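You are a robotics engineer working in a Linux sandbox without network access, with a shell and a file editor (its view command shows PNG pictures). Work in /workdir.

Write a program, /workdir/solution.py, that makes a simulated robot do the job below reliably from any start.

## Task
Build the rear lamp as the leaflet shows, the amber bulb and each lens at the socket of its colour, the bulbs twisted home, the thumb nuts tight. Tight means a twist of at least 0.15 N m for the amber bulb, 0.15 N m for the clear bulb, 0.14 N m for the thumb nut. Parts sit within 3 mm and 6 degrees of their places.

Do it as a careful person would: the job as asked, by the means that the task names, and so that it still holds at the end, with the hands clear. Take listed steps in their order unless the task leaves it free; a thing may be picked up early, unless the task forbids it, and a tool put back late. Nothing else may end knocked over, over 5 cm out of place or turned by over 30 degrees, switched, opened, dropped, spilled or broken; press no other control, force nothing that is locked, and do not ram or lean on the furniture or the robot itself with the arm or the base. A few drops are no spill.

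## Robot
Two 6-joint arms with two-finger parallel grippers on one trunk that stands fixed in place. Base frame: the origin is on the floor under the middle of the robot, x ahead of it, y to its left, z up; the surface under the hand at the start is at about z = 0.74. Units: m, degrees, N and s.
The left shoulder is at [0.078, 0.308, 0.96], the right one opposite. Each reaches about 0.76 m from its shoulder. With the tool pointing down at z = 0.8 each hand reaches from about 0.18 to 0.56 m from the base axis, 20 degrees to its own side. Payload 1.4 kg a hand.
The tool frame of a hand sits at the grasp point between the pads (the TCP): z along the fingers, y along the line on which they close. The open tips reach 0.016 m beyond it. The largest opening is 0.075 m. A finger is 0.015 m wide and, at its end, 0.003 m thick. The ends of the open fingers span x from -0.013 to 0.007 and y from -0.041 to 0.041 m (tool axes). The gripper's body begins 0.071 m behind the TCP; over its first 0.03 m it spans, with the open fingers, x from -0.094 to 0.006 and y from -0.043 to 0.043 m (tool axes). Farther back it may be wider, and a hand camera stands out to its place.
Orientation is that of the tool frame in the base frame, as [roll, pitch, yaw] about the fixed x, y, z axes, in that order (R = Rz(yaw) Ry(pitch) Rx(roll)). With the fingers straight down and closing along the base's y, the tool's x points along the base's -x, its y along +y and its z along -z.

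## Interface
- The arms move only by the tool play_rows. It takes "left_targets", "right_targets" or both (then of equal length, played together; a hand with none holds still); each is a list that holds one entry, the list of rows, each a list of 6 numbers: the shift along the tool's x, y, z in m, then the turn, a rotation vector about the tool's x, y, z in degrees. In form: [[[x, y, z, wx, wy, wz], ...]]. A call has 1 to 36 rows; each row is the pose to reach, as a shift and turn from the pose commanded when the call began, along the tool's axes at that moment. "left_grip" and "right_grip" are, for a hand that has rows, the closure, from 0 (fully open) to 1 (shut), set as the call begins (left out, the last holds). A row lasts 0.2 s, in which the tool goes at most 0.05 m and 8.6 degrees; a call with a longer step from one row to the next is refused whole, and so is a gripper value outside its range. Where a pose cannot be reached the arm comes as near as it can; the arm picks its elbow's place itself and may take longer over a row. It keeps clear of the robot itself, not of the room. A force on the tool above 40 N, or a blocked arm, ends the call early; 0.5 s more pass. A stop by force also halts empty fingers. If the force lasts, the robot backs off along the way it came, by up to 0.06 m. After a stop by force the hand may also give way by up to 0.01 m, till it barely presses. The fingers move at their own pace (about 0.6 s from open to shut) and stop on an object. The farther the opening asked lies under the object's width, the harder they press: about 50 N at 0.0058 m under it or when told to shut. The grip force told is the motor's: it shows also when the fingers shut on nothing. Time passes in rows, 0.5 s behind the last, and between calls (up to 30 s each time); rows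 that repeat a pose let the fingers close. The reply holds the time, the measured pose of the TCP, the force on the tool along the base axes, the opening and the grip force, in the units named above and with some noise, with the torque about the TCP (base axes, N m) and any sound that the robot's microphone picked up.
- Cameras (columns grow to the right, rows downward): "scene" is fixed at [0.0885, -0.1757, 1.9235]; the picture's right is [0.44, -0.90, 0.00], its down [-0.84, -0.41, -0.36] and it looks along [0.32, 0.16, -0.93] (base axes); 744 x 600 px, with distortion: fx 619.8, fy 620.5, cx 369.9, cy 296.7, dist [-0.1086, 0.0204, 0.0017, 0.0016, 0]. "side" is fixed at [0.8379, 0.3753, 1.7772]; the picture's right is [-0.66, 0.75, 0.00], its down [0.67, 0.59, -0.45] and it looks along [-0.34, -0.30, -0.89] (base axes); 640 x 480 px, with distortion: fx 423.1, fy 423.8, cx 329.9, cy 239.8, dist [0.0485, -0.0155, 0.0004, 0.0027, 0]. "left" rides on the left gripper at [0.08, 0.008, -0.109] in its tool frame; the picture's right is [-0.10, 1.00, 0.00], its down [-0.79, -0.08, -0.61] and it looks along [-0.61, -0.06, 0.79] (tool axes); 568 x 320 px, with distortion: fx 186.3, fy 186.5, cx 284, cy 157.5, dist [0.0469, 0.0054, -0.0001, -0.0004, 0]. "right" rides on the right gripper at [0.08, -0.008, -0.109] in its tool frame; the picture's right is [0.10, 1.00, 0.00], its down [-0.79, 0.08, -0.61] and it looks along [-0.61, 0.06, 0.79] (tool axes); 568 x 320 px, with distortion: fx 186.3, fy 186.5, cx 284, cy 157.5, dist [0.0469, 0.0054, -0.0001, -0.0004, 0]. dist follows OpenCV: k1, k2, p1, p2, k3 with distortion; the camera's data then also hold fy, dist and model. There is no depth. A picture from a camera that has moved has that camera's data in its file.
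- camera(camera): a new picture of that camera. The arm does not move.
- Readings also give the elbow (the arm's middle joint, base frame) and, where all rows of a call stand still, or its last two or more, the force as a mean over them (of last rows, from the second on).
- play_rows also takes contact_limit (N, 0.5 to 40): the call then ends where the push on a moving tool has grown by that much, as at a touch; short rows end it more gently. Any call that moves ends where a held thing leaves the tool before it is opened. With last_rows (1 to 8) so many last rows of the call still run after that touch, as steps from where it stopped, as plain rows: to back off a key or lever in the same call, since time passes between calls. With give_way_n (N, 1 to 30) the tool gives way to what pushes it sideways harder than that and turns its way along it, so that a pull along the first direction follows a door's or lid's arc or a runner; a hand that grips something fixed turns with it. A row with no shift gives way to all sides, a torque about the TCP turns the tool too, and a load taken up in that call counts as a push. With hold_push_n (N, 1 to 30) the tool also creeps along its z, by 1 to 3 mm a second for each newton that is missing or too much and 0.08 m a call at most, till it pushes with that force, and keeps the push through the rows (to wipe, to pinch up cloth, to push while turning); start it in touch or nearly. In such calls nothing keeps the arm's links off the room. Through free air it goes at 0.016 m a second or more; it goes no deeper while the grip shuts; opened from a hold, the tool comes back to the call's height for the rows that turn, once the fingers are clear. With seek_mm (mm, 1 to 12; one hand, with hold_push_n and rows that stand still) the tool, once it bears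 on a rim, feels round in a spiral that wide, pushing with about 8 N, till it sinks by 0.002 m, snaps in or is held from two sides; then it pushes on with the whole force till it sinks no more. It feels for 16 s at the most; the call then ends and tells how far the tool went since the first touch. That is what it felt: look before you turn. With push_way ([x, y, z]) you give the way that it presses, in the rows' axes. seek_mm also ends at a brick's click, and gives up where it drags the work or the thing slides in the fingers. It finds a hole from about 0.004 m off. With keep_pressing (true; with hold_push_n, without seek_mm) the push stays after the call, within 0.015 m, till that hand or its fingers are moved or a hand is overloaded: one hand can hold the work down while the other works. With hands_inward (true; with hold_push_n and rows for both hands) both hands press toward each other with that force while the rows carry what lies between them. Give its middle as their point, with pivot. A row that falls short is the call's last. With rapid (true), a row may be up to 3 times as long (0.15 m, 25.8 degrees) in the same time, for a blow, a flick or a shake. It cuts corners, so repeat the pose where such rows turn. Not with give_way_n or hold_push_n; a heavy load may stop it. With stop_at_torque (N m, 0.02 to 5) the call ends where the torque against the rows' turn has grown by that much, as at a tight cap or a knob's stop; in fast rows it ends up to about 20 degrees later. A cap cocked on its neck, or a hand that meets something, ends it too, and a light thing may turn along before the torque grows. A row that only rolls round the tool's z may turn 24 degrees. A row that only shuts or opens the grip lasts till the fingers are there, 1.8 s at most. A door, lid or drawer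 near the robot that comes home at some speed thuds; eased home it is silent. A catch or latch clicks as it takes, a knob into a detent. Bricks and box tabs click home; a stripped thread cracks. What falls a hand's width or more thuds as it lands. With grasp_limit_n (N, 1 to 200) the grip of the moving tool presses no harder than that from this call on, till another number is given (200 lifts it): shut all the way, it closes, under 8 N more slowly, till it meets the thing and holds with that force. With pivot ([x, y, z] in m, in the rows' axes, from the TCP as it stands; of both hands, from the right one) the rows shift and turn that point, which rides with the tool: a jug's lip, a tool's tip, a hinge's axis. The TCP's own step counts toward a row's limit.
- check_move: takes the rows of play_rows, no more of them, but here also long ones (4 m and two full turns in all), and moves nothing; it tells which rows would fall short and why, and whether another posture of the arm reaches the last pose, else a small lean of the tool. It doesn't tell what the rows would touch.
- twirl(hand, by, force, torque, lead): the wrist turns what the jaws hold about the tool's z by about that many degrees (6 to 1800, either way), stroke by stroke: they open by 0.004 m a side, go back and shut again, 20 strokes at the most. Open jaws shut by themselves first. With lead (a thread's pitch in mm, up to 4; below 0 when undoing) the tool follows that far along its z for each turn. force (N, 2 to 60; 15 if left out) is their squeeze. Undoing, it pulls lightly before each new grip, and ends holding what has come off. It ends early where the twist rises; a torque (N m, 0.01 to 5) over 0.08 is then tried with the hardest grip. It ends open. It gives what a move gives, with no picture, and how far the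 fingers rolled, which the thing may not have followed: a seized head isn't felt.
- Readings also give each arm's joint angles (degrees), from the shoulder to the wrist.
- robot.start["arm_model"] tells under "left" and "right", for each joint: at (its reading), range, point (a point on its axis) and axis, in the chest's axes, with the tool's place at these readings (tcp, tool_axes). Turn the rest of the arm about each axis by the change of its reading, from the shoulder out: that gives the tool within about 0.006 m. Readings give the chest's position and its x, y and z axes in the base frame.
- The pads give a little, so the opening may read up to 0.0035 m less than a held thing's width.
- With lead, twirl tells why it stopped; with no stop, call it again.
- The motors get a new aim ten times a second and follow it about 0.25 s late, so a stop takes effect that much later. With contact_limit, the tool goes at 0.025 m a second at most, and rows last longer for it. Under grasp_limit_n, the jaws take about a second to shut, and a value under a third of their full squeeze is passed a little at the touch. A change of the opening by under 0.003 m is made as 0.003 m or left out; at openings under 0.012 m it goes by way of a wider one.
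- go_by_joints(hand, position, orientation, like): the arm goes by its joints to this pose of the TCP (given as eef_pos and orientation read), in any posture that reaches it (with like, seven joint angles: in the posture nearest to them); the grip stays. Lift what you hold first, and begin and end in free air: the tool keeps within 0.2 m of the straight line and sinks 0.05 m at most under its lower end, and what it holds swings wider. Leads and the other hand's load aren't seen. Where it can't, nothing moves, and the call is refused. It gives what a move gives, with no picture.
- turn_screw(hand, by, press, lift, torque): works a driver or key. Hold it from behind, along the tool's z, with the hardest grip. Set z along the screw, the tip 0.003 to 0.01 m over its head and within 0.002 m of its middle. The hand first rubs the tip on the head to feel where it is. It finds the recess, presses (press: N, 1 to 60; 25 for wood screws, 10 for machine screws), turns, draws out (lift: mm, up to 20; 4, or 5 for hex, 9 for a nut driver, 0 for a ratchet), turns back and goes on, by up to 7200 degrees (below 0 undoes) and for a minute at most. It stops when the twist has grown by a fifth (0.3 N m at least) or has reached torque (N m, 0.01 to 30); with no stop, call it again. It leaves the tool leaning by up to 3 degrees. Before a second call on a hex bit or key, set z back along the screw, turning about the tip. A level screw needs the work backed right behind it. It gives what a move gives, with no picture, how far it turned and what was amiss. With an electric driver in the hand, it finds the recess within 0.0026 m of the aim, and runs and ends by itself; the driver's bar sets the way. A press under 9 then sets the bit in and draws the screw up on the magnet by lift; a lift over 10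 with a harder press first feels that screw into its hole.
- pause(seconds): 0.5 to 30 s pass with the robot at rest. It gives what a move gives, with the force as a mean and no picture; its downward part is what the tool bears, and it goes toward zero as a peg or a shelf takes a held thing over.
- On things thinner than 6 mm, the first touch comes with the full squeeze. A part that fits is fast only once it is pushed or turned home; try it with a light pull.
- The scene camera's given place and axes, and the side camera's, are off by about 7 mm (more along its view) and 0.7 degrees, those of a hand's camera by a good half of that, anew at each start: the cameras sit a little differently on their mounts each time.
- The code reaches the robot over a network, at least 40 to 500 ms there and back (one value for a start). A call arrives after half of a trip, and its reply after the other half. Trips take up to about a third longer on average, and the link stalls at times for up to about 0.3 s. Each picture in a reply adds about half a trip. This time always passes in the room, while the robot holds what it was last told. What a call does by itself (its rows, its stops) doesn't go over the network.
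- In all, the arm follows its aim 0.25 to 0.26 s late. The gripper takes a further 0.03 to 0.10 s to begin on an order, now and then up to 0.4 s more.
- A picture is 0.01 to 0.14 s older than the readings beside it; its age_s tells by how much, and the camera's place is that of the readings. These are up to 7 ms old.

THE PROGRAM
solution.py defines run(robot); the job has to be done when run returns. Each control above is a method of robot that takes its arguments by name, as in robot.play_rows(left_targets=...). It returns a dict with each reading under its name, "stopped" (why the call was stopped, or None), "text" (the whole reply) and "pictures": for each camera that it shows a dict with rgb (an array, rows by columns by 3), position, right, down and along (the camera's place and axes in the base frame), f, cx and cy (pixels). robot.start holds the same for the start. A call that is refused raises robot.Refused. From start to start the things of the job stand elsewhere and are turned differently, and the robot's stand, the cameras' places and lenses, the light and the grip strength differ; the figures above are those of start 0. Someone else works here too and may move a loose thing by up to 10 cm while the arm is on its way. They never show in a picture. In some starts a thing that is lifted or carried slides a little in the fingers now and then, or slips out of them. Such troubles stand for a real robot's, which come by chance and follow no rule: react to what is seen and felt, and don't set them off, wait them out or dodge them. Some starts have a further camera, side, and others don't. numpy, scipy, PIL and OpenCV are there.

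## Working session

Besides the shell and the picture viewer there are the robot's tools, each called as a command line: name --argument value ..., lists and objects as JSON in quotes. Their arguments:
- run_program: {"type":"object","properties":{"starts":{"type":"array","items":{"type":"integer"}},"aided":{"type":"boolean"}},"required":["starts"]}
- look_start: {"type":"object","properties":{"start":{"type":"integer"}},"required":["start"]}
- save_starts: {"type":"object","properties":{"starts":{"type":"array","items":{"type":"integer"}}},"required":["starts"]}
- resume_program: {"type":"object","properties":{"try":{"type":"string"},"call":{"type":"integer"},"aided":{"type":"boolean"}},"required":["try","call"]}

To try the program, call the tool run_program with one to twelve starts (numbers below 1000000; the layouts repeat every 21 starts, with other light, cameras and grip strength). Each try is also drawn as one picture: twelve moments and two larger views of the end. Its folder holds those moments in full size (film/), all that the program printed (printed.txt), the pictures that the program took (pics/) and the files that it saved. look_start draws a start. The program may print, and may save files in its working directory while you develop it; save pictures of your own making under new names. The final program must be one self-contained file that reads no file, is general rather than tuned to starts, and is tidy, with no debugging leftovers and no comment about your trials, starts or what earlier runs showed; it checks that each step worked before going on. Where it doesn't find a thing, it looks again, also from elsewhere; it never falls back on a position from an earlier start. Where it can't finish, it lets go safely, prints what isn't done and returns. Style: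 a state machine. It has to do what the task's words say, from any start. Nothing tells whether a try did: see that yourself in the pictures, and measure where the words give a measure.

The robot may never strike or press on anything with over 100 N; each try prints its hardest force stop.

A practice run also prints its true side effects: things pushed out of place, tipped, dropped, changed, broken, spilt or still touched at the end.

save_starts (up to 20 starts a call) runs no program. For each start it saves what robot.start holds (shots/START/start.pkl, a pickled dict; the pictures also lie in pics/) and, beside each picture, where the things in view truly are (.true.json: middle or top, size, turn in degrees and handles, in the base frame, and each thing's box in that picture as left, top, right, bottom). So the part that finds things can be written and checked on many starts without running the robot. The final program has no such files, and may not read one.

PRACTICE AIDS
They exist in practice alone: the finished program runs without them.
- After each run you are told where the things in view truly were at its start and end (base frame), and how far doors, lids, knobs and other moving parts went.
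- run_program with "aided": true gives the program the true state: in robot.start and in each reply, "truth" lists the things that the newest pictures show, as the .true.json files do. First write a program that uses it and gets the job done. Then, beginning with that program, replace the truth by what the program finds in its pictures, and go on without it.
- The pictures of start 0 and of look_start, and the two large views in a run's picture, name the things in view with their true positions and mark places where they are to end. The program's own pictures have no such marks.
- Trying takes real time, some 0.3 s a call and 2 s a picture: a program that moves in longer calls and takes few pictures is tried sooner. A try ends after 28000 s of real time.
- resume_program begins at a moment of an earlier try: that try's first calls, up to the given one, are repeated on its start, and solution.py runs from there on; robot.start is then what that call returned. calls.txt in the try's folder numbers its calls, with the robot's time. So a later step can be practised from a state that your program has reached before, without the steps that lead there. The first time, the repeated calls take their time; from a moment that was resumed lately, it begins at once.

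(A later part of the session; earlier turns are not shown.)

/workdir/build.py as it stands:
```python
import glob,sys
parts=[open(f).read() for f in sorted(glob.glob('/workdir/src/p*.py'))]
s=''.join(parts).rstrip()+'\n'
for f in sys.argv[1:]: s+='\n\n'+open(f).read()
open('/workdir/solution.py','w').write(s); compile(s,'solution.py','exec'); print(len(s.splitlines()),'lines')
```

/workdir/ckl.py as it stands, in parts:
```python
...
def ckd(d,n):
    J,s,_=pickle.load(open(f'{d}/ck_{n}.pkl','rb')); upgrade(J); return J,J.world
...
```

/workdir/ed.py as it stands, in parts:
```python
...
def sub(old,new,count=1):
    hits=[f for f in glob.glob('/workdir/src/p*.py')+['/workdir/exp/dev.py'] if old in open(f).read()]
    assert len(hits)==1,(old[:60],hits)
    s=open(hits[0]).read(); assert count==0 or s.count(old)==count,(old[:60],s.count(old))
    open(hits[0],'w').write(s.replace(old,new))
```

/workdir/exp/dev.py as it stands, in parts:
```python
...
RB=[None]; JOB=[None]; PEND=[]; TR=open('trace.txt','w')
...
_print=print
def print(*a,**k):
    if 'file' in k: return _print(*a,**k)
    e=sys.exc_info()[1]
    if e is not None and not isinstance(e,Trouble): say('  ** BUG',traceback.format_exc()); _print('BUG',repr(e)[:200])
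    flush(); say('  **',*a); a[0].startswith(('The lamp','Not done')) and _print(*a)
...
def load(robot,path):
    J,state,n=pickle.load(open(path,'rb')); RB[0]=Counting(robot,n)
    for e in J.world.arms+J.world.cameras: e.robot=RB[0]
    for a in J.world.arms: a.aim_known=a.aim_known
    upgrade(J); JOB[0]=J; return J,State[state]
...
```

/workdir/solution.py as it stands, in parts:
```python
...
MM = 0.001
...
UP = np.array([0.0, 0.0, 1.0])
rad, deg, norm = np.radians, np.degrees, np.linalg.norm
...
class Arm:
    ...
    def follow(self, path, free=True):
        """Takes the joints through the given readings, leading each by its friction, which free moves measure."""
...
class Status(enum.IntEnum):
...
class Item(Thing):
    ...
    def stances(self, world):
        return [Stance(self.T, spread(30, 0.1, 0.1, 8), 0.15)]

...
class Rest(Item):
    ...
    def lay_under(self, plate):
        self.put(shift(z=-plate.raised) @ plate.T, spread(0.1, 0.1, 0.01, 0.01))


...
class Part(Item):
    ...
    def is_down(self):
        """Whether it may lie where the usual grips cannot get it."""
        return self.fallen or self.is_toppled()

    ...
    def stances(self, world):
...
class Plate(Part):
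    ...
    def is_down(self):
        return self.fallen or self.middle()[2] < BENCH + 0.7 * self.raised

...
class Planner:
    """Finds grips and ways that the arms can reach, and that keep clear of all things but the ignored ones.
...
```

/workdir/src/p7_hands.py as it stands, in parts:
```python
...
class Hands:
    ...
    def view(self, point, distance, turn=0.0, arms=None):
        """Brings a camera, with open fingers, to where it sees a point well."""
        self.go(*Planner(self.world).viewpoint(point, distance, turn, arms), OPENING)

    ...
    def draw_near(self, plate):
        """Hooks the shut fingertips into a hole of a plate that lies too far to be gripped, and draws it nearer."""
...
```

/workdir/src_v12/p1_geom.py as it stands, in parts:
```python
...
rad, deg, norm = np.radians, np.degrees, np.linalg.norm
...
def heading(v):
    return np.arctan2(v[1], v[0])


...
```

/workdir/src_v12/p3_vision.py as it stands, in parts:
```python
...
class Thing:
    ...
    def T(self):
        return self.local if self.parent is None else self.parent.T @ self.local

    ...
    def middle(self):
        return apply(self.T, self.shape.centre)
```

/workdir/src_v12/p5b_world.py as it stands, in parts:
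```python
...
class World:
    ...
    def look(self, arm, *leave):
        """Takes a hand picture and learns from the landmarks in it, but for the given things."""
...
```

View /workdir/v/m.jpg

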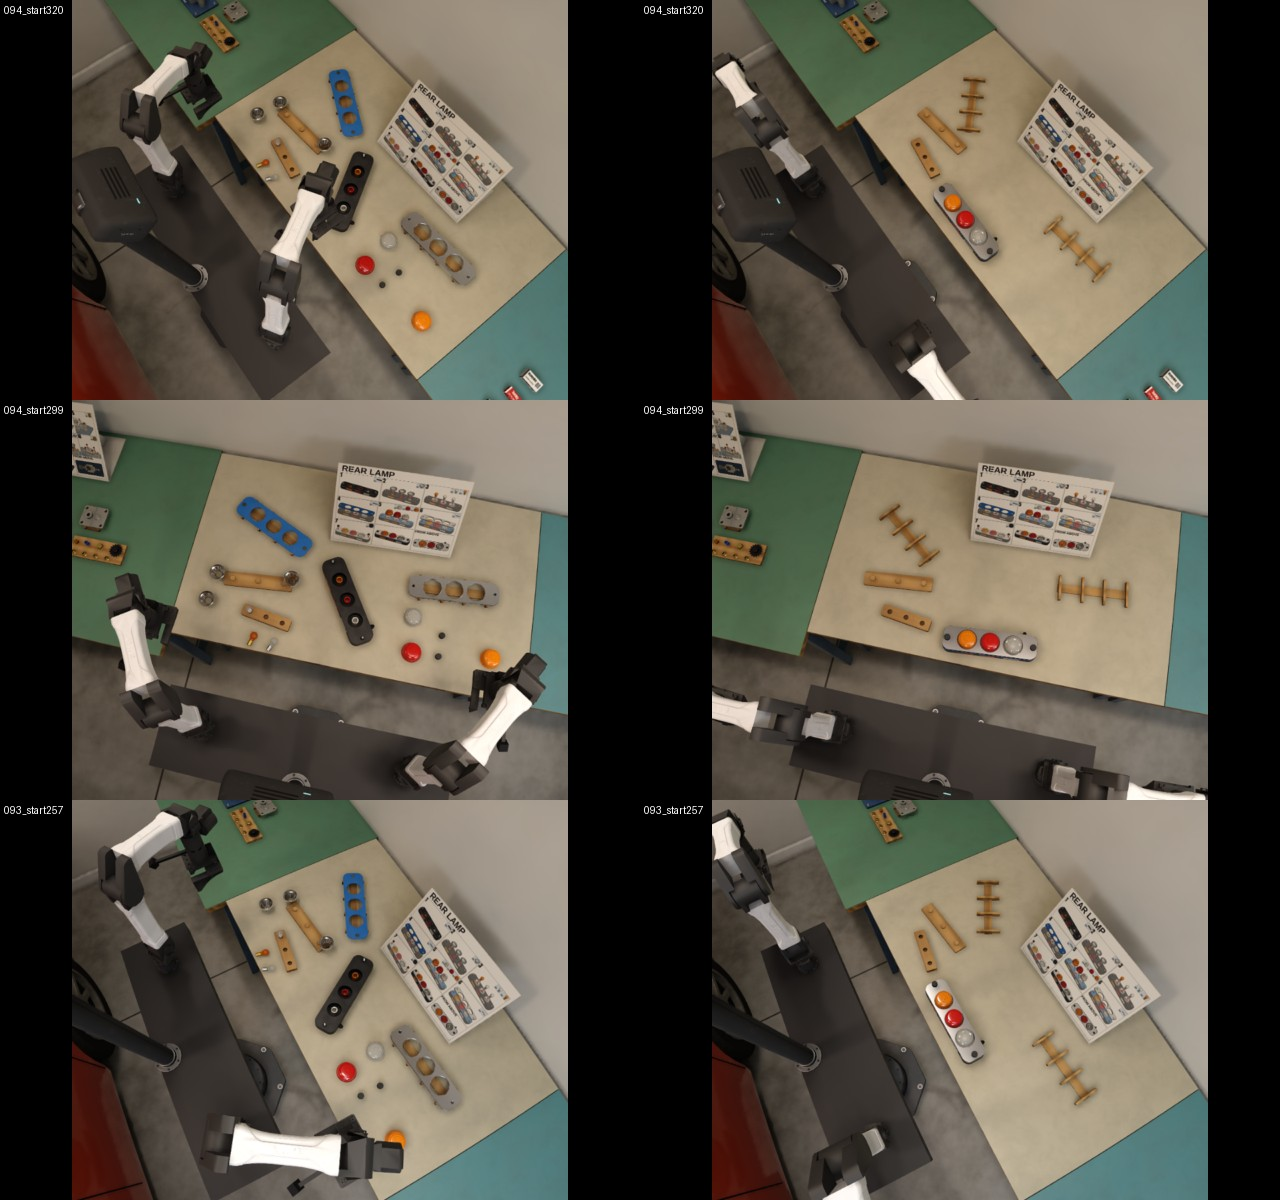

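```bash
cd /workdir; grep -n "^[A-Z]* seal\|^FETCH [a-z]* lens" runs/094_start320/log.txt | tail -12; grep "pick seal" runs/094_start320/log.txt runs/094_start299/log.txt runs/093_start257/log.txt runs/092_start236/log.txt | cut -c1-150; N=$(grep -m1 -o "^FETCH [a-z]* lens @[0-9]*" runs/094_start320/log.txt | sed 's/.*@//'); echo N=$N; cat > exp/y.py <<EOF
def run(robot):
    J,state=load(robot,'/workdir/runs/094_start320/ck_$N.pkl')
    w=J.world; r=w.rests[w.seal]
    J.hands.view(r.middle(),0.2,0,[w.arms[0]])
    w.look(w.arms[0])
    _print('model',(r.middle()*1e3).round(),round(deg(heading(r.T[:3,0]))))
    _print([u for u in RB[0].truth if 'rest' in u['name']])
EOF
python3 build.py exp/dev.py exp/y.py
```

```text
225:RECOVER seal @425 t831
226:SURVEY seal @427 t834
227:INSPECT seal @427 t834
229:HAUL seal @429 t838
232:HAUL seal @441 t856
233:FETCH seal @441 t856
240:FIT seal @453 t869
247:CHECK seal @463 t894
255:CHECK seal @485 t950
259:FETCH red lens @488 t953
276:FETCH amber lens @513 t1001
293:FETCH clear lens @533 t1035
runs/094_start320/log.txt:  pick seal [729.5 290.2 757.8] left cost 17.9 lean 51 pitch 51 -> [416.  -76.  790.2]
runs/094_start320/log.txt:  pick seal [710.4 308.  757.9] left cost 17.5 lean 48 pitch 48 -> [416.  -76.  790.2]
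runs/094_start299/log.txt:  pick seal [725.7 286.4 757.8] left cost 17.4 lean 51 pitch 51 -> [414.5 -78.8 790.3]
runs/094_start299/log.txt:  pick seal [465.4 -34.5 763.6] right cost 5.7 lean 2 pitch 36 -> [413.5 -79.5 790.3]
runs/093_start257/log.txt:  pick seal [733.9 279.7 757.9] left cost 14.7 lean 48 pitch 48 -> [417.2 -78.  790.1]
runs/092_start236/log.txt:  pick seal [725.5 295.3 757.4] left cost 13.8 lean 48 pitch 48 -> [413.8 -65.  790.4]
runs/092_start236/log.txt:  pick seal [693.5 222.3 758. ] left cost 9.9 lean 39 pitch 39 -> [413.8 -65.1 790.4]
N=488
2976 lines
```

resume_program --try "094_start320" --call 488 --aided true

```text
start 320: the program ran to its end; ended at 957 s after 2 calls; force stops 0; side effects: none; picture: runs/097_start320/film.png
truly, at the start (base frame, m): lamp housing middle [0.561, -0.042, 0.764], turned -148.0 degrees; reflector bowl middle [0.564, 0.414, 0.756], turned -112.0 degrees; amber lens middle [0.462, -0.534, 0.759], turned -139.0 degrees; reflector bowl middle [0.465, 0.425, 0.756], turned 161.0 degrees; red lens middle [0.432, -0.276, 0.759], turned 1.0 degrees; reflector bowl middle [0.588, 0.16, 0.764], turned -151.0 degrees; clear lens middle [0.548, -0.26, 0.759], turned -97.0 degrees; blue seal middle [0.771, 0.267, 0.758], turned -116.0 degrees; chrome bezel middle [0.665, -0.382, 0.76], turned -85.0 degrees; amber bulb middle [0.367, 0.244, 0.751], turned 101.0 degrees; clear bulb middle [0.363, 0.176, 0.751], turned 93.0 degrees; clear bulb middle [0.456, 0.273, 0.769], turned -99.0 degrees; thumb nut middle [0.435, -0.364, 0.747], turned -122.0 degrees; thumb nut middle [0.506, -0.365, 0.747], turned -41.0 degrees; bulb block middle [0.447, 0.216, 0.748], turned -99.0 degrees; reflector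 block middle [0.566, 0.273, 0.747], turned -85.0 degrees
truly, at the end (base frame, m): lamp housing middle [0.419, -0.075, 0.764], turned -89.0 degrees; reflector bowl middle [0.412, -0.074, 0.764], turned -170.0 degrees; amber lens middle [0.462, -0.534, 0.759], turned -139.0 degrees; reflector bowl middle [0.411, 0.0, 0.764], turned 74.0 degrees; red lens middle [0.424, -0.442, 0.759], turned -30.0 degrees; reflector bowl middle [0.413, -0.149, 0.764], turned 175.0 degrees; clear lens middle [0.548, -0.26, 0.759], turned -97.0 degrees; blue seal middle [0.412, -0.074, 0.771], turned -89.0 degrees; chrome bezel middle [0.665, -0.382, 0.76], turned -85.0 degrees; amber bulb middle [0.412, -0.001, 0.777], turned 97.0 degrees; clear bulb middle [0.413, -0.149, 0.777], turned 152.0 degrees; clear bulb middle [0.412, -0.075, 0.777], turned 122.0 degrees; thumb nut middle [0.435, -0.364, 0.747], turned -122.0 degrees; thumb nut middle [0.506, -0.365, 0.747], turned -41.0 degrees; reflector block middle [0.566, 0.273, 0.747], turned -85.0 degrees; seal rest middle [0.725, 0.295, 0.748], turned -133.0 degrees
model [710. 308. 744.] 41
[{'name': 'seal rest', 'centre': [0.725, 0.295, 0.748], 'size': [0.244, 0.088, 0.017], 'yaw': -133.0, 'tilt': 0, 'foot_top_z': [0.74, 0.757]}]
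```

```bash
cd /workdir; cat > e_8.py <<'EOF'
from ed import sub
sub('''    """Is held by the web between two holes, and drops the last of its way, as the fingers cannot follow. It is drawn
    nearer in strokes of the length draw: short ones, unless it clings to its rest and takes that along."""
''','''    """Is held by the web between two holes, and drops the last of its way, as the fingers cannot follow. A hook that
    draws it nearer goes about most_draw in all, lest it tip off its rest or, if it clings, take that too far along."""
''')
sub('''    stuff, section, draw, clings = "blue", 1 * MM, 50 * MM, True
''','''    stuff, section, most_draw, clings = "blue", 1 * MM, 85 * MM, True
''')
sub('''    stuff, section, draw, clings = "grey", 4 * MM, 33 * MM, False
''','''    stuff, section, most_draw, clings = "grey", 4 * MM, 33 * MM, False
''')
sub('''        self.status = Status.KNOWN
        self.lay_under(plate)
''','''        self.status, self.home = Status.KNOWN, plate.middle()
        self.lay_under(plate)
''')
sub('''        planner = Planner(self.world, plate, lenient=True)

        def tool(arm, x, pitch):''','''        planner, rest = Planner(self.world, plate, lenient=True), self.world.rests[plate]
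        stroke = np.clip(plate.most_draw - norm(plate.middle() - rest.home), 33 * MM, 50 * MM)

        def tool(arm, x, pitch):''')
sub('(plate.draw + 5 * MM)','(stroke + 5 * MM)')
sub('(plate.draw * back - 4 * MM * UP, (plate.draw - 10 * MM) * back)','(stroke * back - 4 * MM * UP, (stroke - 10 * MM) * back)')
sub('0.4 * plate.draw','0.4 * stroke')
sub('''            self.world.rests[plate].lay_under(plate)
''','''            rest.lay_under(plate)
''')
EOF
python3 e_8.py; awk 'length>120' src/p*.py; grep -n "\.draw\b" src/p*.py; grep -n "def draw_near" -A38 src/p7_hands.py; grep -n "def middle" -A3 src/p*.py
python3 build.py exp/dev.py; cat > t54.py <<'EOF'
from ckl import *
class Stop(Exception): pass
for d,n,name in (('runs/094_start320',429,'seal'),('runs/094_start320',91,'seal'),('runs/094_start306',53,'bezel')):
    J,w=ckd(d,n); p=getattr(w,name); w.rests[p].home=np.array([.771,.267,.758]) if name=='seal' else p.middle()
    H=J.hands; log=[]
    def go(arm,T,o): H.arm=arm
    H.go=go; H.expect=lambda x:None; H.rise=lambda *a:None; H.view=lambda *a,**k:None
    for a in w.arms: a.glide=lambda T,*x,**k:log.append((T[:3,3]*1e3).round())
    H.draw_near(p); print(d,n,name,log,p.is_down(),len(p.stances(w)))
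EOF
python3 t54.py; python3 build.py; python3 -c "import solution; print('ok')"; cp solution.py solution_v13.py; rm -rf src_v13; cp -r src src_v13
```

```text
378:    def draw_near(self, plate):
379-        """Hooks the shut fingertips into a hole of a plate that lies too far to be gripped, and draws it nearer."""
380-        planner, rest = Planner(self.world, plate, lenient=True), self.world.rests[plate]
381-        stroke = np.clip(plate.most_draw - norm(plate.middle() - rest.home), 33 * MM, 50 * MM)
382-
383-        def tool(arm, x, pitch):
384-            hole = plate.T @ shift(x, 0, -5 * MM)
385-            return pinch_above(hole[:3, 3] - outward(arm, hole) * 8 * MM, pitch, heading(outward(arm, hole)))
386-
387-        def towards(arm):
388-            return plate.T[:3, 1] * -np.sign(plate.T[:3, 1] @ outward(arm, plate.T))
389-
390-        def cost(arm, x, pitch):
391-            start = planner.cheapest(arm, tool(arm, x, pitch)[None], 0)[0] + 4 * (x != 0)
392-            end = shift(*towards(arm) * (stroke + 5 * MM)) @ tool(arm, x, pitch)
393-            return start if start == np.inf else start + min(planner.crowding(end, 0), 20)
394-
395-        ways = list(itertools.product(self.world.arms, SOCKETS, range(0, 61, 3)))
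396-        costs = [cost(*way) for way in ways]
397-        if min(costs) == np.inf:
398-            raise Trouble(f"the {plate.name} lies out of reach")
399-        arm, *_ = way = ways[np.argmin(costs)]
400-        self.go(arm, shift(z=0.04) @ tool(*way), 0)
401-        self.expect(plate)
402-        plate.status, back = Status.SPOTTED, towards(arm)
403-        arm.glide(tool(*way), 0.04, free=False)
404-        for offset in (stroke * back - 4 * MM * UP, (stroke - 10 * MM) * back):
405-            arm.glide(shift(*offset) @ tool(*way), 0.03, free=False)
406-        plate.put(shift(*back * 0.4 * stroke) @ plate.T, spread(10, 0.3, 0.2, 6))
407-        self.rise()
408-        self.view(plate.middle(), 0.14, arms=[arm])
409-        self.expect(plate)
410-        if plate.clings:
411-            rest.lay_under(plate)
412-
413-    def pull(self, stud, pull):
414-        """Pinches a stud and draws the housing along the bench by it."""
415-        world, housing = self.world, self.world.housing
416-        planner = Planner(world, housing)
src/p3_vision.py:331:    def middle(self):
src/p3_vision.py-332-        return apply(self.T, self.shape.centre)
src/p3_vision.py-333-
src/p3_vision.py-334-
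2968 lines
runs/094_start320 429 seal [array([712., 291., 768.]), array([686., 317., 764.]), array([693., 310., 768.])] False 7
runs/094_start320 91 seal [array([703., 211., 768.]), array([661., 238., 764.]), array([669., 233., 768.])] False 7
runs/094_start306 53 bezel [array([ 695., -381.,  765.]), array([ 662., -377.,  759.]), array([ 672., -378.,  763.])] False 2
2822 lines
ok
```

run_program --starts '[424,425,426,427,428,429,430,431,432,433,434,435]' --aided false

```text
start 424: the program ran to its end; ended at 1636 s after 837 calls; force stops 0; side effects: none; picture: runs/098_start424/film.png
truly, at the start (base frame, m): lamp housing middle [0.577, -0.109, 0.764], turned -81.0 degrees; reflector bowl middle [0.483, 0.349, 0.756], turned 95.0 degrees; amber lens middle [0.542, -0.589, 0.759], turned 104.0 degrees; reflector bowl middle [0.569, 0.345, 0.756], turned -165.0 degrees; red lens middle [0.49, -0.341, 0.759], turned -173.0 degrees; reflector bowl middle [0.439, -0.111, 0.756], turned -40.0 degrees; clear lens middle [0.562, -0.475, 0.759], turned -85.0 degrees; blue seal middle [0.674, 0.225, 0.758], turned -88.0 degrees; chrome bezel middle [0.711, -0.487, 0.76], turned -107.0 degrees; amber bulb middle [0.424, 0.104, 0.751], turned -74.0 degrees; clear bulb middle [0.426, 0.007, 0.751], turned 123.0 degrees; clear bulb middle [0.443, 0.185, 0.751], turned 15.0 degrees; thumb nut middle [0.424, -0.297, 0.747], turned -116.0 degrees; thumb nut middle [0.43, -0.447, 0.747], turned -42.0 degrees; bulb block middle [0.483, 0.176, 0.748], turned -90.0 degrees; reflector block middle [0.578, 0.206, 0.747], turned -90.0 degrees
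truly, at the end (base frame, m): lamp housing middle [0.478, -0.117, 0.764], turned -77.0 degrees; reflector bowl middle [0.472, -0.119, 0.764], turned 36.0 degrees; amber lens middle [0.456, -0.047, 0.791], turned -174.0 degrees; reflector bowl middle [0.488, -0.191, 0.764], turned 170.0 degrees; red lens middle [0.473, -0.119, 0.791], turned 171.0 degrees; reflector bowl middle [0.455, -0.047, 0.764], turned -20.0 degrees; clear lens middle [0.489, -0.191, 0.791], turned -53.0 degrees; blue seal middle [0.471, -0.119, 0.771], turned -78.0 degrees; chrome bezel middle [0.472, -0.118, 0.779], turned -78.0 degrees; amber bulb middle [0.455, -0.046, 0.777], turned 108.0 degrees; clear bulb middle [0.471, -0.118, 0.777], turned 87.0 degrees; thumb nut middle [0.502, -0.253, 0.789], turned -100.0 degrees; thumb nut middle [0.441, 0.016, 0.789], turned 91.0 degrees
fetch: the thumb nut is not where it was
The lamp is built.

start 425: the program ran to its end; ended at 1151 s after 507 calls; force stops 0; side effects: none; picture: runs/098_start425/film.png
truly, at the start (base frame, m): lamp housing middle [0.561, -0.042, 0.764], turned -148.0 degrees; reflector bowl middle [0.564, 0.414, 0.756], turned -112.0 degrees; amber lens middle [0.462, -0.534, 0.759], turned -139.0 degrees; reflector bowl middle [0.465, 0.425, 0.756], turned 161.0 degrees; red lens middle [0.432, -0.276, 0.759], turned 1.0 degrees; reflector bowl middle [0.588, 0.16, 0.764], turned -151.0 degrees; clear lens middle [0.548, -0.26, 0.759], turned -97.0 degrees; blue seal middle [0.771, 0.267, 0.758], turned -116.0 degrees; chrome bezel middle [0.665, -0.382, 0.76], turned -85.0 degrees; amber bulb middle [0.367, 0.244, 0.751], turned 101.0 degrees; clear bulb middle [0.363, 0.176, 0.751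], turned 93.0 degrees; clear bulb middle [0.456, 0.273, 0.769], turned -99.0 degrees; thumb nut middle [0.435, -0.364, 0.747], turned -122.0 degrees; thumb nut middle [0.506, -0.365, 0.747], turned -41.0 degrees; bulb block middle [0.447, 0.216, 0.748], turned -99.0 degrees; reflector block middle [0.566, 0.273, 0.747], turned -85.0 degrees
truly, at the end (base frame, m): lamp housing middle [0.427, -0.11, 0.764], turned -93.0 degrees; reflector bowl middle [0.416, -0.183, 0.764], turned 168.0 degrees; amber lens middle [0.462, -0.534, 0.759], turned -139.0 degrees; reflector bowl middle [0.424, -0.035, 0.764], turned 103.0 degrees; red lens middle [0.423, -0.446, 0.759], turned -47.0 degrees; reflector bowl middle [0.42, -0.11, 0.764], turned 176.0 degrees; clear lens middle [0.548, -0.26, 0.759], turned -97.0 degrees; blue seal middle [0.722, 0.291, 0.758], turned -139.0 degrees; chrome bezel middle [0.665, -0.382, 0.76], turned -85.0 degrees; amber bulb middle [0.424, -0.036, 0.777], turned 41.0 degrees; clear bulb middle [0.415, -0.184, 0.777], turned 161.0 degrees; clear bulb middle [0.42, -0.11, 0.777], turned 118.0 degrees; thumb nut middle [0.435, -0.364, 0.747], turned -122.0 degrees; thumb nut middle [0.506, -0.365, 0.747], turned -41.0 degrees
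haul: the red lens is not where it was
haul: the right arm stopped: stopped in row 14 (right hand): the held thing left the tool; the commanded pose is now the measured one
fetch: there is no way to bring the seal to its seat
fetch: there is no way to bring the seal to its seat
fetch: there is no way to bring the seal to its seat
fetch: there is no way to bring the seal to its seat
fetch: there is no way to bring the seal to its seat
fetch: there is no way to bring the seal to its seat
Not done: seal, red lens, amber lens, clear lens, bezel, thumb nut, thumb nut

start 426: the program ran to its end; ended at 1778 s after 883 calls; force stops 0; side effects: none; picture: runs/098_start426/film.png
truly, at the start (base frame, m): lamp housing middle [0.631, -0.013, 0.764], turned -75.0 degrees; reflector bowl middle [0.551, 0.389, 0.764], turned -147.0 degrees; amber lens middle [0.416, -0.455, 0.759], turned -106.0 degrees; reflector bowl middle [0.452, 0.473, 0.756], turned -121.0 degrees; red lens middle [0.472, -0.202, 0.759], turned -94.0 degrees; reflector bowl middle [0.498, -0.079, 0.756], turned -81.0 degrees; clear lens middle [0.526, -0.382, 0.759], turned -85.0 degrees; blue seal middle [0.692, 0.356, 0.758], turned -78.0 degrees; chrome bezel middle [0.644, -0.377, 0.76], turned -88.0 degrees; amber bulb middle [0.483, 0.248, 0.751], turned -14.0 degrees; clear bulb middle [0.379, 0.124, 0.751], turned -98.0 degrees; clear bulb middle [0.433, 0.334, 0.769], turned -90.0 degrees; thumb nut middle [0.4, -0.268, 0.747], turned 23.0 degrees; thumb nut middle [0.437, -0.334, 0.747], turned -150.0 degrees; bulb block middle [0.433, 0.276, 0.748], turned -90.0 degrees; reflector block middle [0.546, 0.34, 0.747], turned -92.0 degrees
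truly, at the end (base frame, m): lamp housing middle [0.477, 0.003, 0.764], turned -85.0 degrees; reflector bowl middle [0.471, 0.003, 0.764], turned 170.0 degrees; amber lens middle [0.464, 0.076, 0.791], turned -32.0 degrees; reflector bowl middle [0.464, 0.076, 0.764], turned -167.0 degrees; red lens middle [0.471, 0.002, 0.791], turned -97.0 degrees; reflector bowl middle [0.477, -0.071, 0.764], turned -77.0 degrees; clear lens middle [0.477, -0.071, 0.791], turned -39.0 degrees; blue seal middle [0.47, 0.002, 0.771], turned -85.0 degrees; chrome bezel middle [0.471, 0.003, 0.779], turned -86.0 degrees; amber bulb middle [0.464, 0.077, 0.777], turned 83.0 degrees; clear bulb middle [0.476, -0.071, 0.777], turned 99.0 degrees; clear bulb middle [0.47, 0.003, 0.777], turned 134.0 degrees; thumb nut middle [0.482, -0.135, 0.789], turned 19.0 degrees; thumb nut middle [0.459, 0.14, 0.789], turned -127.0 degrees
fit: the thumb nut does not go in
The lamp is built.

start 427: the program ran to its end; ended at 1815 s after 817 calls; force stops 0; side effects: none; picture: runs/098_start427/film.png
truly, at the start (base frame, m): lamp housing middle [0.479, 0.079, 0.764], turned 126.0 degrees; reflector bowl middle [0.567, 0.587, 0.756], turned -68.0 degrees; amber lens middle [0.626, -0.423, 0.759], turned 86.0 degrees; reflector bowl middle [0.582, 0.36, 0.764], turned -109.0 degrees; red lens middle [0.564, -0.144, 0.759], turned -156.0 degrees; reflector bowl middle [0.448, 0.555, 0.756], turned 31.0 degrees; clear lens middle [0.54, -0.28, 0.759], turned -122.0 degrees; blue seal middle [0.707, 0.415, 0.758], turned -95.0 degrees; chrome bezel middle [0.688, -0.196, 0.76], turned -88.0 degrees; amber bulb middle [0.41, 0.362, 0.751], turned 33.0 degrees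; clear bulb middle [0.416, 0.277, 0.751], turned 179.0 degrees; clear bulb middle [0.407, 0.466, 0.751], turned 144.0 degrees; thumb nut middle [0.44, -0.129, 0.747], turned 30.0 degrees; thumb nut middle [0.421, -0.191, 0.747], turned -100.0 degrees; bulb block middle [0.483, 0.376, 0.748], turned -90.0 degrees; reflector block middle [0.563, 0.388, 0.747], turned -81.0 degrees
truly, at the end (base frame, m): lamp housing middle [0.439, 0.078, 0.764], turned 82.0 degrees; reflector bowl middle [0.457, 0.15, 0.764], turned -106.0 degrees; amber lens middle [0.436, 0.004, 0.791], turned 118.0 degrees; reflector bowl middle [0.436, 0.003, 0.764], turned -152.0 degrees; red lens middle [0.447, 0.077, 0.791], turned -122.0 degrees; reflector bowl middle [0.446, 0.077, 0.764], turned -27.0 degrees; clear lens middle [0.457, 0.15, 0.791], turned -91.0 degrees; blue seal middle [0.446, 0.077, 0.771], turned -98.0 degrees; chrome bezel middle [0.447, 0.077, 0.779], turned -98.0 degrees; amber bulb middle [0.435, 0.003, 0.777], turned 107.0 degrees; clear bulb middle [0.446, 0.077, 0.777], turned -33.0 degrees; clear bulb middle [0.456, 0.15, 0.777], turned -36.0 degrees; thumb nut middle [0.465, 0.213, 0.789], turned 46.0 degrees; thumb nut middle [0.426, -0.06, 0.789], turned -97.0 degrees
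The lamp is built.

start 428: the program ran to its end; ended at 1825 s after 800 calls; force stops 0; side effects: none; picture: runs/098_start428/film.png
truly, at the start (base frame, m): lamp housing middle [0.454, -0.03, 0.764], turned 34.0 degrees; reflector bowl middle [0.698, 0.28, 0.756], turned 114.0 degrees; amber lens middle [0.456, -0.45, 0.759], turned -179.0 degrees; reflector bowl middle [0.48, 0.3, 0.764], turned -88.0 degrees; red lens middle [0.481, -0.248, 0.759], turned 154.0 degrees; reflector bowl middle [0.332, 0.337, 0.756], turned 37.0 degrees; clear lens middle [0.45, -0.355, 0.759], turned -77.0 degrees; blue seal middle [0.585, 0.369, 0.758], turned -85.0 degrees; chrome bezel middle [0.605, -0.386, 0.76], turned -92.0 degrees; amber bulb middle [0.325, 0.154, 0.751], turned 91.0 degrees; clear bulb middle [0.408, 0.172, 0.751], turned 20.0 degrees; clear bulb middle [0.408, 0.363, 0.769], turned -87.0 degrees; thumb nut middle [0.361, -0.19, 0.747], turned 123.0 degrees; thumb nut middle [0.348, -0.441, 0.747], turned -50.0 degrees; bulb block middle [0.411, 0.305, 0.748], turned -87.0 degrees; reflector block middle [0.48, 0.3, 0.747], turned -88.0 degrees
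truly, at the end (base frame, m): lamp housing middle [0.408, 0.009, 0.764], turned 57.0 degrees; reflector bowl middle [0.374, -0.057, 0.764], turned 70.0 degrees; amber lens middle [0.373, -0.058, 0.791], turned -111.0 degrees; reflector bowl middle [0.455, 0.066, 0.764], turned -106.0 degrees; red lens middle [0.413, 0.004, 0.791], turned -138.0 degrees; reflector bowl middle [0.413, 0.005, 0.764], turned -2.0 degrees; clear lens middle [0.455, 0.066, 0.791], turned -50.0 degrees; blue seal middle [0.413, 0.005, 0.771], turned -123.0 degrees; chrome bezel middle [0.414, 0.004, 0.779], turned -124.0 degrees; amber bulb middle [0.373, -0.057, 0.777], turned 32.0 degrees; clear bulb middle [0.414, 0.005, 0.777], turned 42.0 degrees; clear bulb middle [0.455, 0.067, 0.777], turned 115.0 degrees; thumb nut middle [0.49, 0.12, 0.789], turned 138.0 degrees; thumb nut middle [0.338, -0.11, 0.789], turned -17.0 degrees
The lamp is built.

start 429: the program ran to its end; ended at 1747 s after 909 calls; force stops 0; side effects: none; picture: runs/098_start429/film.png
truly, at the start (base frame, m): lamp housing middle [0.581, 0.001, 0.764], turned -93.0 degrees; reflector bowl middle [0.588, 0.503, 0.756], turned -58.0 degrees; amber lens middle [0.485, -0.482, 0.759], turned 52.0 degrees; reflector bowl middle [0.459, 0.037, 0.756], turned 105.0 degrees; red lens middle [0.579, -0.24, 0.759], turned -80.0 degrees; reflector bowl middle [0.725, 0.129, 0.756], turned 21.0 degrees; clear lens middle [0.545, -0.365, 0.759], turned -118.0 degrees; blue seal middle [0.71, 0.34, 0.758], turned -96.0 degrees; chrome bezel middle [0.73, -0.377, 0.76], turned -94.0 degrees; amber bulb middle [0.417, 0.343, 0.751], turned -117.0 degrees; clear bulb middle [0.459, 0.12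, 0.751], turned -177.0 degrees; clear bulb middle [0.487, 0.445, 0.751], turned -49.0 degrees; thumb nut middle [0.438, -0.185, 0.747], turned 118.0 degrees; thumb nut middle [0.437, -0.255, 0.747], turned 46.0 degrees; bulb block middle [0.483, 0.276, 0.748], turned -90.0 degrees; reflector block middle [0.578, 0.306, 0.747], turned -90.0 degrees
truly, at the end (base frame, m): lamp housing middle [0.458, -0.025, 0.764], turned -87.0 degrees; amber lens middle [0.447, 0.048, 0.791], turned 119.0 degrees; red lens middle [0.452, -0.026, 0.791], turned -31.0 degrees; clear lens middle [0.456, -0.099, 0.791], turned -76.0 degrees; blue seal middle [0.452, -0.025, 0.771], turned -87.0 degrees; chrome bezel middle [0.451, -0.025, 0.779], turned -87.0 degrees; thumb nut middle [0.443, 0.113, 0.789], turned 151.0 degrees; thumb nut middle [0.459, -0.163, 0.789], turned 67.0 degrees
The lamp is built.

start 430: the program ran to its end; ended at 1834 s after 818 calls; force stops 0; side effects: none; picture: runs/098_start430/film.png
truly, at the start (base frame, m): lamp housing middle [0.582, -0.115, 0.764], turned -102.0 degrees; reflector bowl middle [0.477, 0.173, 0.764], turned 1.0 degrees; amber lens middle [0.394, -0.452, 0.759], turned -86.0 degrees; reflector bowl middle [0.475, 0.405, 0.756], turned -147.0 degrees; red lens middle [0.472, -0.343, 0.759], turned -86.0 degrees; reflector bowl middle [0.353, -0.174, 0.756], turned -147.0 degrees; clear lens middle [0.478, -0.441, 0.759], turned -90.0 degrees; blue seal middle [0.605, 0.237, 0.758], turned -103.0 degrees; chrome bezel middle [0.573, -0.462, 0.76], turned -91.0 degrees; amber bulb middle [0.318, 0.113, 0.751], turned -141.0 degrees; clear bulb middle [0.431, -0.107, 0.751], turned -78.0 degrees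; clear bulb middle [0.335, 0.195, 0.751], turned -95.0 degrees; thumb nut middle [0.441, -0.202, 0.747], turned -151.0 degrees; thumb nut middle [0.359, -0.519, 0.747], turned -124.0 degrees; bulb block middle [0.383, 0.176, 0.748], turned -90.0 degrees; reflector block middle [0.475, 0.21, 0.747], turned -92.0 degrees
truly, at the end (base frame, m): lamp housing middle [0.475, -0.054, 0.764], turned -66.0 degrees; reflector bowl middle [0.469, -0.057, 0.764], turned -24.0 degrees; amber lens middle [0.44, 0.011, 0.791], turned 26.0 degrees; reflector bowl middle [0.439, 0.011, 0.764], turned -146.0 degrees; red lens middle [0.469, -0.058, 0.791], turned -51.0 degrees; reflector bowl middle [0.499, -0.125, 0.764], turned -107.0 degrees; clear lens middle [0.499, -0.125, 0.791], turned -38.0 degrees; blue seal middle [0.469, -0.057, 0.771], turned -66.0 degrees; chrome bezel middle [0.469, -0.057, 0.779], turned -67.0 degrees; amber bulb middle [0.439, 0.011, 0.777], turned 104.0 degrees; clear bulb middle [0.469, -0.056, 0.777], turned -167.0 degrees; clear bulb middle [0.498, -0.124, 0.777], turned 157.0 degrees; thumb nut middle [0.413, 0.07, 0.789], turned -137.0 degrees; thumb nut middle [0.524, -0.183, 0.789], turned 19.0 degrees
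The lamp is built.

start 431: the program ran to its end; ended at 1573 s after 831 calls; force stops 0; side effects: none; picture: runs/098_start431/film.png
truly, at the start (base frame, m): lamp housing middle [0.585, 0.055, 0.764], turned 9.0 degrees; reflector bowl middle [0.549, 0.421, 0.76], turned -104.0 degrees; amber lens middle [0.57, -0.362, 0.759], turned -87.0 degrees; reflector bowl middle [0.578, 0.302, 0.764], turned 99.0 degrees; red lens middle [0.525, -0.108, 0.759], turned 121.0 degrees; reflector bowl middle [0.509, 0.603, 0.756], turned 109.0 degrees; clear lens middle [0.557, -0.264, 0.759], turned 93.0 degrees; blue seal middle [0.698, 0.437, 0.758], turned -93.0 degrees; chrome bezel middle [0.673, -0.275, 0.76], turned -91.0 degrees; amber bulb middle [0.406, 0.312, 0.751], turned 64.0 degrees; clear bulb middle [0.533, 0.177, 0.751], turned -57.0 degrees; clear bulb middle [0.416, 0.431, 0.751], turned 25.0 degrees; thumb nut middle [0.546, -0.185, 0.747], turned -3.0 degrees; thumb nut middle [0.429, -0.274, 0.747], turned 66.0 degrees; bulb block middle [0.483, 0.376, 0.748], turned -90.0 degrees; reflector block middle [0.578, 0.346, 0.747], turned -99.0 degrees
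truly, at the end (base frame, m): lamp housing middle [0.42, -0.037, 0.764], turned 81.0 degrees; reflector bowl middle [0.439, 0.035, 0.764], turned -123.0 degrees; amber lens middle [0.417, -0.111, 0.791], turned -57.0 degrees; reflector bowl middle [0.428, -0.037, 0.764], turned 52.0 degrees; red lens middle [0.428, -0.038, 0.791], turned 154.0 degrees; reflector bowl middle [0.416, -0.112, 0.764], turned 18.0 degrees; clear lens middle [0.439, 0.035, 0.791], turned 85.0 degrees; blue seal middle [0.428, -0.038, 0.771], turned -99.0 degrees; chrome bezel middle [0.428, -0.039, 0.779], turned -99.0 degrees; amber bulb middle [0.416, -0.111, 0.777], turned 84.0 degrees; clear bulb middle [0.427, -0.038, 0.777], turned 95.0 degrees; clear bulb middle [0.439, 0.035, 0.777], turned 108.0 degrees; thumb nut middle [0.449, 0.098, 0.789], turned 18.0 degrees; thumb nut middle [0.406, -0.174, 0.789], turned 57.0 degrees
fetch: the thumb nut is not where it was
The lamp is built.

start 432: the program ran to its end; ended at 1928 s after 906 calls; force stops 0; side effects: none; picture: runs/098_start432/film.png
truly, at the start (base frame, m): lamp housing middle [0.606, -0.104, 0.764], turned -173.0 degrees; reflector bowl middle [0.45, 0.501, 0.756], turned -88.0 degrees; amber lens middle [0.545, -0.444, 0.759], turned -135.0 degrees; reflector bowl middle [0.701, 0.019, 0.756], turned -122.0 degrees; red lens middle [0.578, -0.244, 0.759], turned -90.0 degrees; reflector bowl middle [0.543, 0.096, 0.756], turned -83.0 degrees; clear lens middle [0.468, -0.316, 0.759], turned -89.0 degrees; blue seal middle [0.696, 0.322, 0.758], turned -98.0 degrees; chrome bezel middle [0.706, -0.386, 0.76], turned -97.0 degrees; amber bulb middle [0.418, 0.225, 0.751], turned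 -179.0 degrees; clear bulb middle [0.45, 0.136, 0.751], turned 97.0 degrees; clear bulb middle [0.425, 0.307, 0.751], turned 73.0 degrees; thumb nut middle [0.561, -0.312, 0.747], turned 140.0 degrees; thumb nut middle [0.422, -0.432, 0.747], turned 2.0 degrees; bulb block middle [0.483, 0.276, 0.748], turned -90.0 degrees; reflector block middle [0.578, 0.306, 0.747], turned -90.0 degrees
truly, at the end (base frame, m): lamp housing middle [0.456, -0.093, 0.764], turned -93.0 degrees; reflector bowl middle [0.453, -0.02, 0.764], turned -159.0 degrees; amber lens middle [0.453, -0.02, 0.791], turned -87.0 degrees; reflector bowl middle [0.446, -0.167, 0.764], turned -176.0 degrees; red lens middle [0.449, -0.094, 0.791], turned -42.0 degrees; reflector bowl middle [0.45, -0.093, 0.764], turned -108.0 degrees; clear lens middle [0.446, -0.167, 0.791], turned -103.0 degrees; blue seal middle [0.45, -0.093, 0.771], turned -93.0 degrees; chrome bezel middle [0.45, -0.094, 0.779], turned -93.0 degrees; amber bulb middle [0.453, -0.019, 0.777], turned 113.0 degrees; clear bulb middle [0.446, -0.167, 0.777], turned 132.0 degrees; clear bulb middle [0.449, -0.093, 0.777], turned 106.0 degrees; thumb nut middle [0.456, 0.045, 0.789], turned 163.0 degrees; thumb nut middle [0.442, -0.231, 0.789], turned 9.0 degrees
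fetch: there is no way to put the reflector down
The lamp is built.

start 433: the program ran to its end; ended at 1574 s after 827 calls; force stops 0; side effects: none; picture: runs/098_start433/film.png
truly, at the start (base frame, m): lamp housing middle [0.513, 0.175, 0.764], turned -179.0 degrees; reflector bowl middle [0.477, 0.399, 0.764], turned 70.0 degrees; amber lens middle [0.426, -0.369, 0.759], turned -73.0 degrees; reflector bowl middle [0.388, 0.558, 0.756], turned 80.0 degrees; red lens middle [0.459, -0.042, 0.759], turned -63.0 degrees; reflector bowl middle [0.542, 0.06, 0.756], turned -5.0 degrees; clear lens middle [0.46, -0.227, 0.759], turned -86.0 degrees; blue seal middle [0.592, 0.439, 0.758], turned -91.0 degrees; chrome bezel middle [0.665, -0.278, 0.76], turned -111.0 degrees; amber bulb middle [0.29, 0.346, 0.749], turned 123.0 degrees; clear bulb middle [0.309, 0.237, 0.751], turned -95.0 degrees; clear bulb middle [0.32, 0.434, 0.751], turned -65.0 degrees; thumb nut middle [0.365, -0.116, 0.747], turned 112.0 degrees; thumb nut middle [0.395, -0.286, 0.747], turned 179.0 degrees; bulb block middle [0.383, 0.376, 0.748], turned -90.0 degrees; reflector block middle [0.5, 0.443, 0.747], turned -91.0 degrees
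truly, at the end (base frame, m): lamp housing middle [0.387, 0.032, 0.764], turned -127.0 degrees; reflector bowl middle [0.425, 0.095, 0.764], turned 3.0 degrees; amber lens middle [0.425, 0.095, 0.791], turned -20.0 degrees; reflector bowl middle [0.381, 0.036, 0.764], turned 7.0 degrees; red lens middle [0.381, 0.036, 0.791], turned -1.0 degrees; reflector bowl middle [0.336, -0.023, 0.764], turned -22.0 degrees; clear lens middle [0.336, -0.023, 0.791], turned -52.0 degrees; blue seal middle [0.381, 0.037, 0.771], turned -127.0 degrees; chrome bezel middle [0.381, 0.036, 0.779], turned -127.0 degrees; amber bulb middle [0.426, 0.096, 0.777], turned 107.0 degrees; clear bulb middle [0.337, -0.022, 0.777], turned -151.0 degrees; clear bulb middle [0.381, 0.037, 0.777], turned 48.0 degrees; thumb nut middle [0.465, 0.147, 0.789], turned 129.0 degrees; thumb nut middle [0.298, -0.073, 0.789], turned -157.0 degrees; bulb block middle [0.383, 0.376, 0.748], turned -90.0 degrees
The lamp is built.

start 434: the program ran to its end; ended at 1696 s after 878 calls; force stops 0; side effects: none; picture: runs/098_start434/film.png
truly, at the start (base frame, m): lamp housing middle [0.575, -0.014, 0.764], turned -90.0 degrees; reflector bowl middle [0.453, 0.475, 0.756], turned 128.0 degrees; amber lens middle [0.513, -0.51, 0.759], turned 3.0 degrees; reflector bowl middle [0.531, 0.336, 0.764], turned -83.0 degrees; red lens middle [0.44, -0.117, 0.759], turned -26.0 degrees; reflector bowl middle [0.701, -0.015, 0.756], turned -122.0 degrees; clear lens middle [0.548, -0.348, 0.759], turned 28.0 degrees; blue seal middle [0.697, 0.346, 0.758], turned -63.0 degrees; chrome bezel middle [0.668, -0.385, 0.76], turned -87.0 degrees; amber bulb middle [0.378, 0.235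, 0.751], turned -53.0 degrees; clear bulb middle [0.435, 0.021, 0.751], turned 159.0 degrees; clear bulb middle [0.367, 0.351, 0.751], turned -45.0 degrees; thumb nut middle [0.388, -0.271, 0.747], turned 120.0 degrees; thumb nut middle [0.445, -0.452, 0.747], turned -158.0 degrees; bulb block middle [0.433, 0.276, 0.748], turned -90.0 degrees; reflector block middle [0.53, 0.299, 0.747], turned -98.0 degrees
truly, at the end (base frame, m): lamp housing middle [0.44, -0.096, 0.764], turned -74.0 degrees; reflector bowl middle [0.413, -0.026, 0.764], turned 84.0 degrees; amber lens middle [0.413, -0.026, 0.791], turned 65.0 degrees; reflector bowl middle [0.433, -0.097, 0.764], turned -128.0 degrees; red lens middle [0.433, -0.098, 0.791], turned -40.0 degrees; reflector bowl middle [0.455, -0.168, 0.764], turned -52.0 degrees; clear lens middle [0.455, -0.168, 0.791], turned 14.0 degrees; blue seal middle [0.434, -0.097, 0.771], turned -74.0 degrees; chrome bezel middle [0.434, -0.097, 0.779], turned -74.0 degrees; amber bulb middle [0.413, -0.027, 0.777], turned 101.0 degrees; clear bulb middle [0.434, -0.098, 0.777], turned 29.0 degrees; clear bulb middle [0.455, -0.169, 0.777], turned -179.0 degrees; thumb nut middle [0.473, -0.23, 0.789], turned 147.0 degrees; thumb nut middle [0.395, 0.034, 0.789], turned -116.0 degrees
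The lamp is built.

start 435: the program ran to its end; ended at 1724 s after 799 calls; force stops 0; side effects: none; picture: runs/098_start435/film.png
truly, at the start (base frame, m): lamp housing middle [0.463, 0.107, 0.764], turned 117.0 degrees; reflector bowl middle [0.513, 0.578, 0.76], turned -85.0 degrees; amber lens middle [0.484, -0.357, 0.759], turned -118.0 degrees; reflector bowl middle [0.486, 0.442, 0.76], turned -107.0 degrees; red lens middle [0.478, -0.131, 0.759], turned -121.0 degrees; reflector bowl middle [0.661, 0.042, 0.756], turned -123.0 degrees; clear lens middle [0.538, -0.251, 0.759], turned 165.0 degrees; blue seal middle [0.668, 0.393, 0.758], turned -102.0 degrees; chrome bezel middle [0.671, -0.201, 0.76], turned -94.0 degrees; amber bulb middle [0.433, 0.376, 0.769], turned -90.0 degrees; clear bulb middle [0.373, 0.369, 0.751], turned -29.0 degrees; clear bulb middle [0.383, 0.451, 0.751], turned 48.0 degrees; thumb nut middle [0.396, -0.113, 0.747], turned -129.0 degrees; thumb nut middle [0.384, -0.16, 0.747], turned 89.0 degrees; bulb block middle [0.433, 0.376, 0.748], turned -90.0 degrees; reflector block middle [0.538, 0.439, 0.747], turned -95.0 degrees
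truly, at the end (base frame, m): lamp housing middle [0.414, 0.07, 0.764], turned 96.0 degrees; reflector bowl middle [0.421, 0.071, 0.764], turned -115.0 degrees; amber lens middle [0.431, -0.003, 0.791], turned -51.0 degrees; reflector bowl middle [0.413, 0.145, 0.764], turned 154.0 degrees; red lens middle [0.422, 0.071, 0.791], turned -102.0 degrees; reflector bowl middle [0.43, -0.003, 0.764], turned -152.0 degrees; clear lens middle [0.412, 0.144, 0.791], turned -138.0 degrees; blue seal middle [0.421, 0.071, 0.771], turned -84.0 degrees; chrome bezel middle [0.422, 0.072, 0.779], turned -83.0 degrees; amber bulb middle [0.429, -0.002, 0.777], turned 127.0 degrees; clear bulb middle [0.412, 0.145, 0.777], turned -9.0 degrees; clear bulb middle [0.421, 0.071, 0.777], turned 103.0 degrees; thumb nut middle [0.405, 0.208, 0.789], turned 59.0 degrees; thumb nut middle [0.436, -0.066, 0.789], turned 3.0 degrees
The lamp is built.
```

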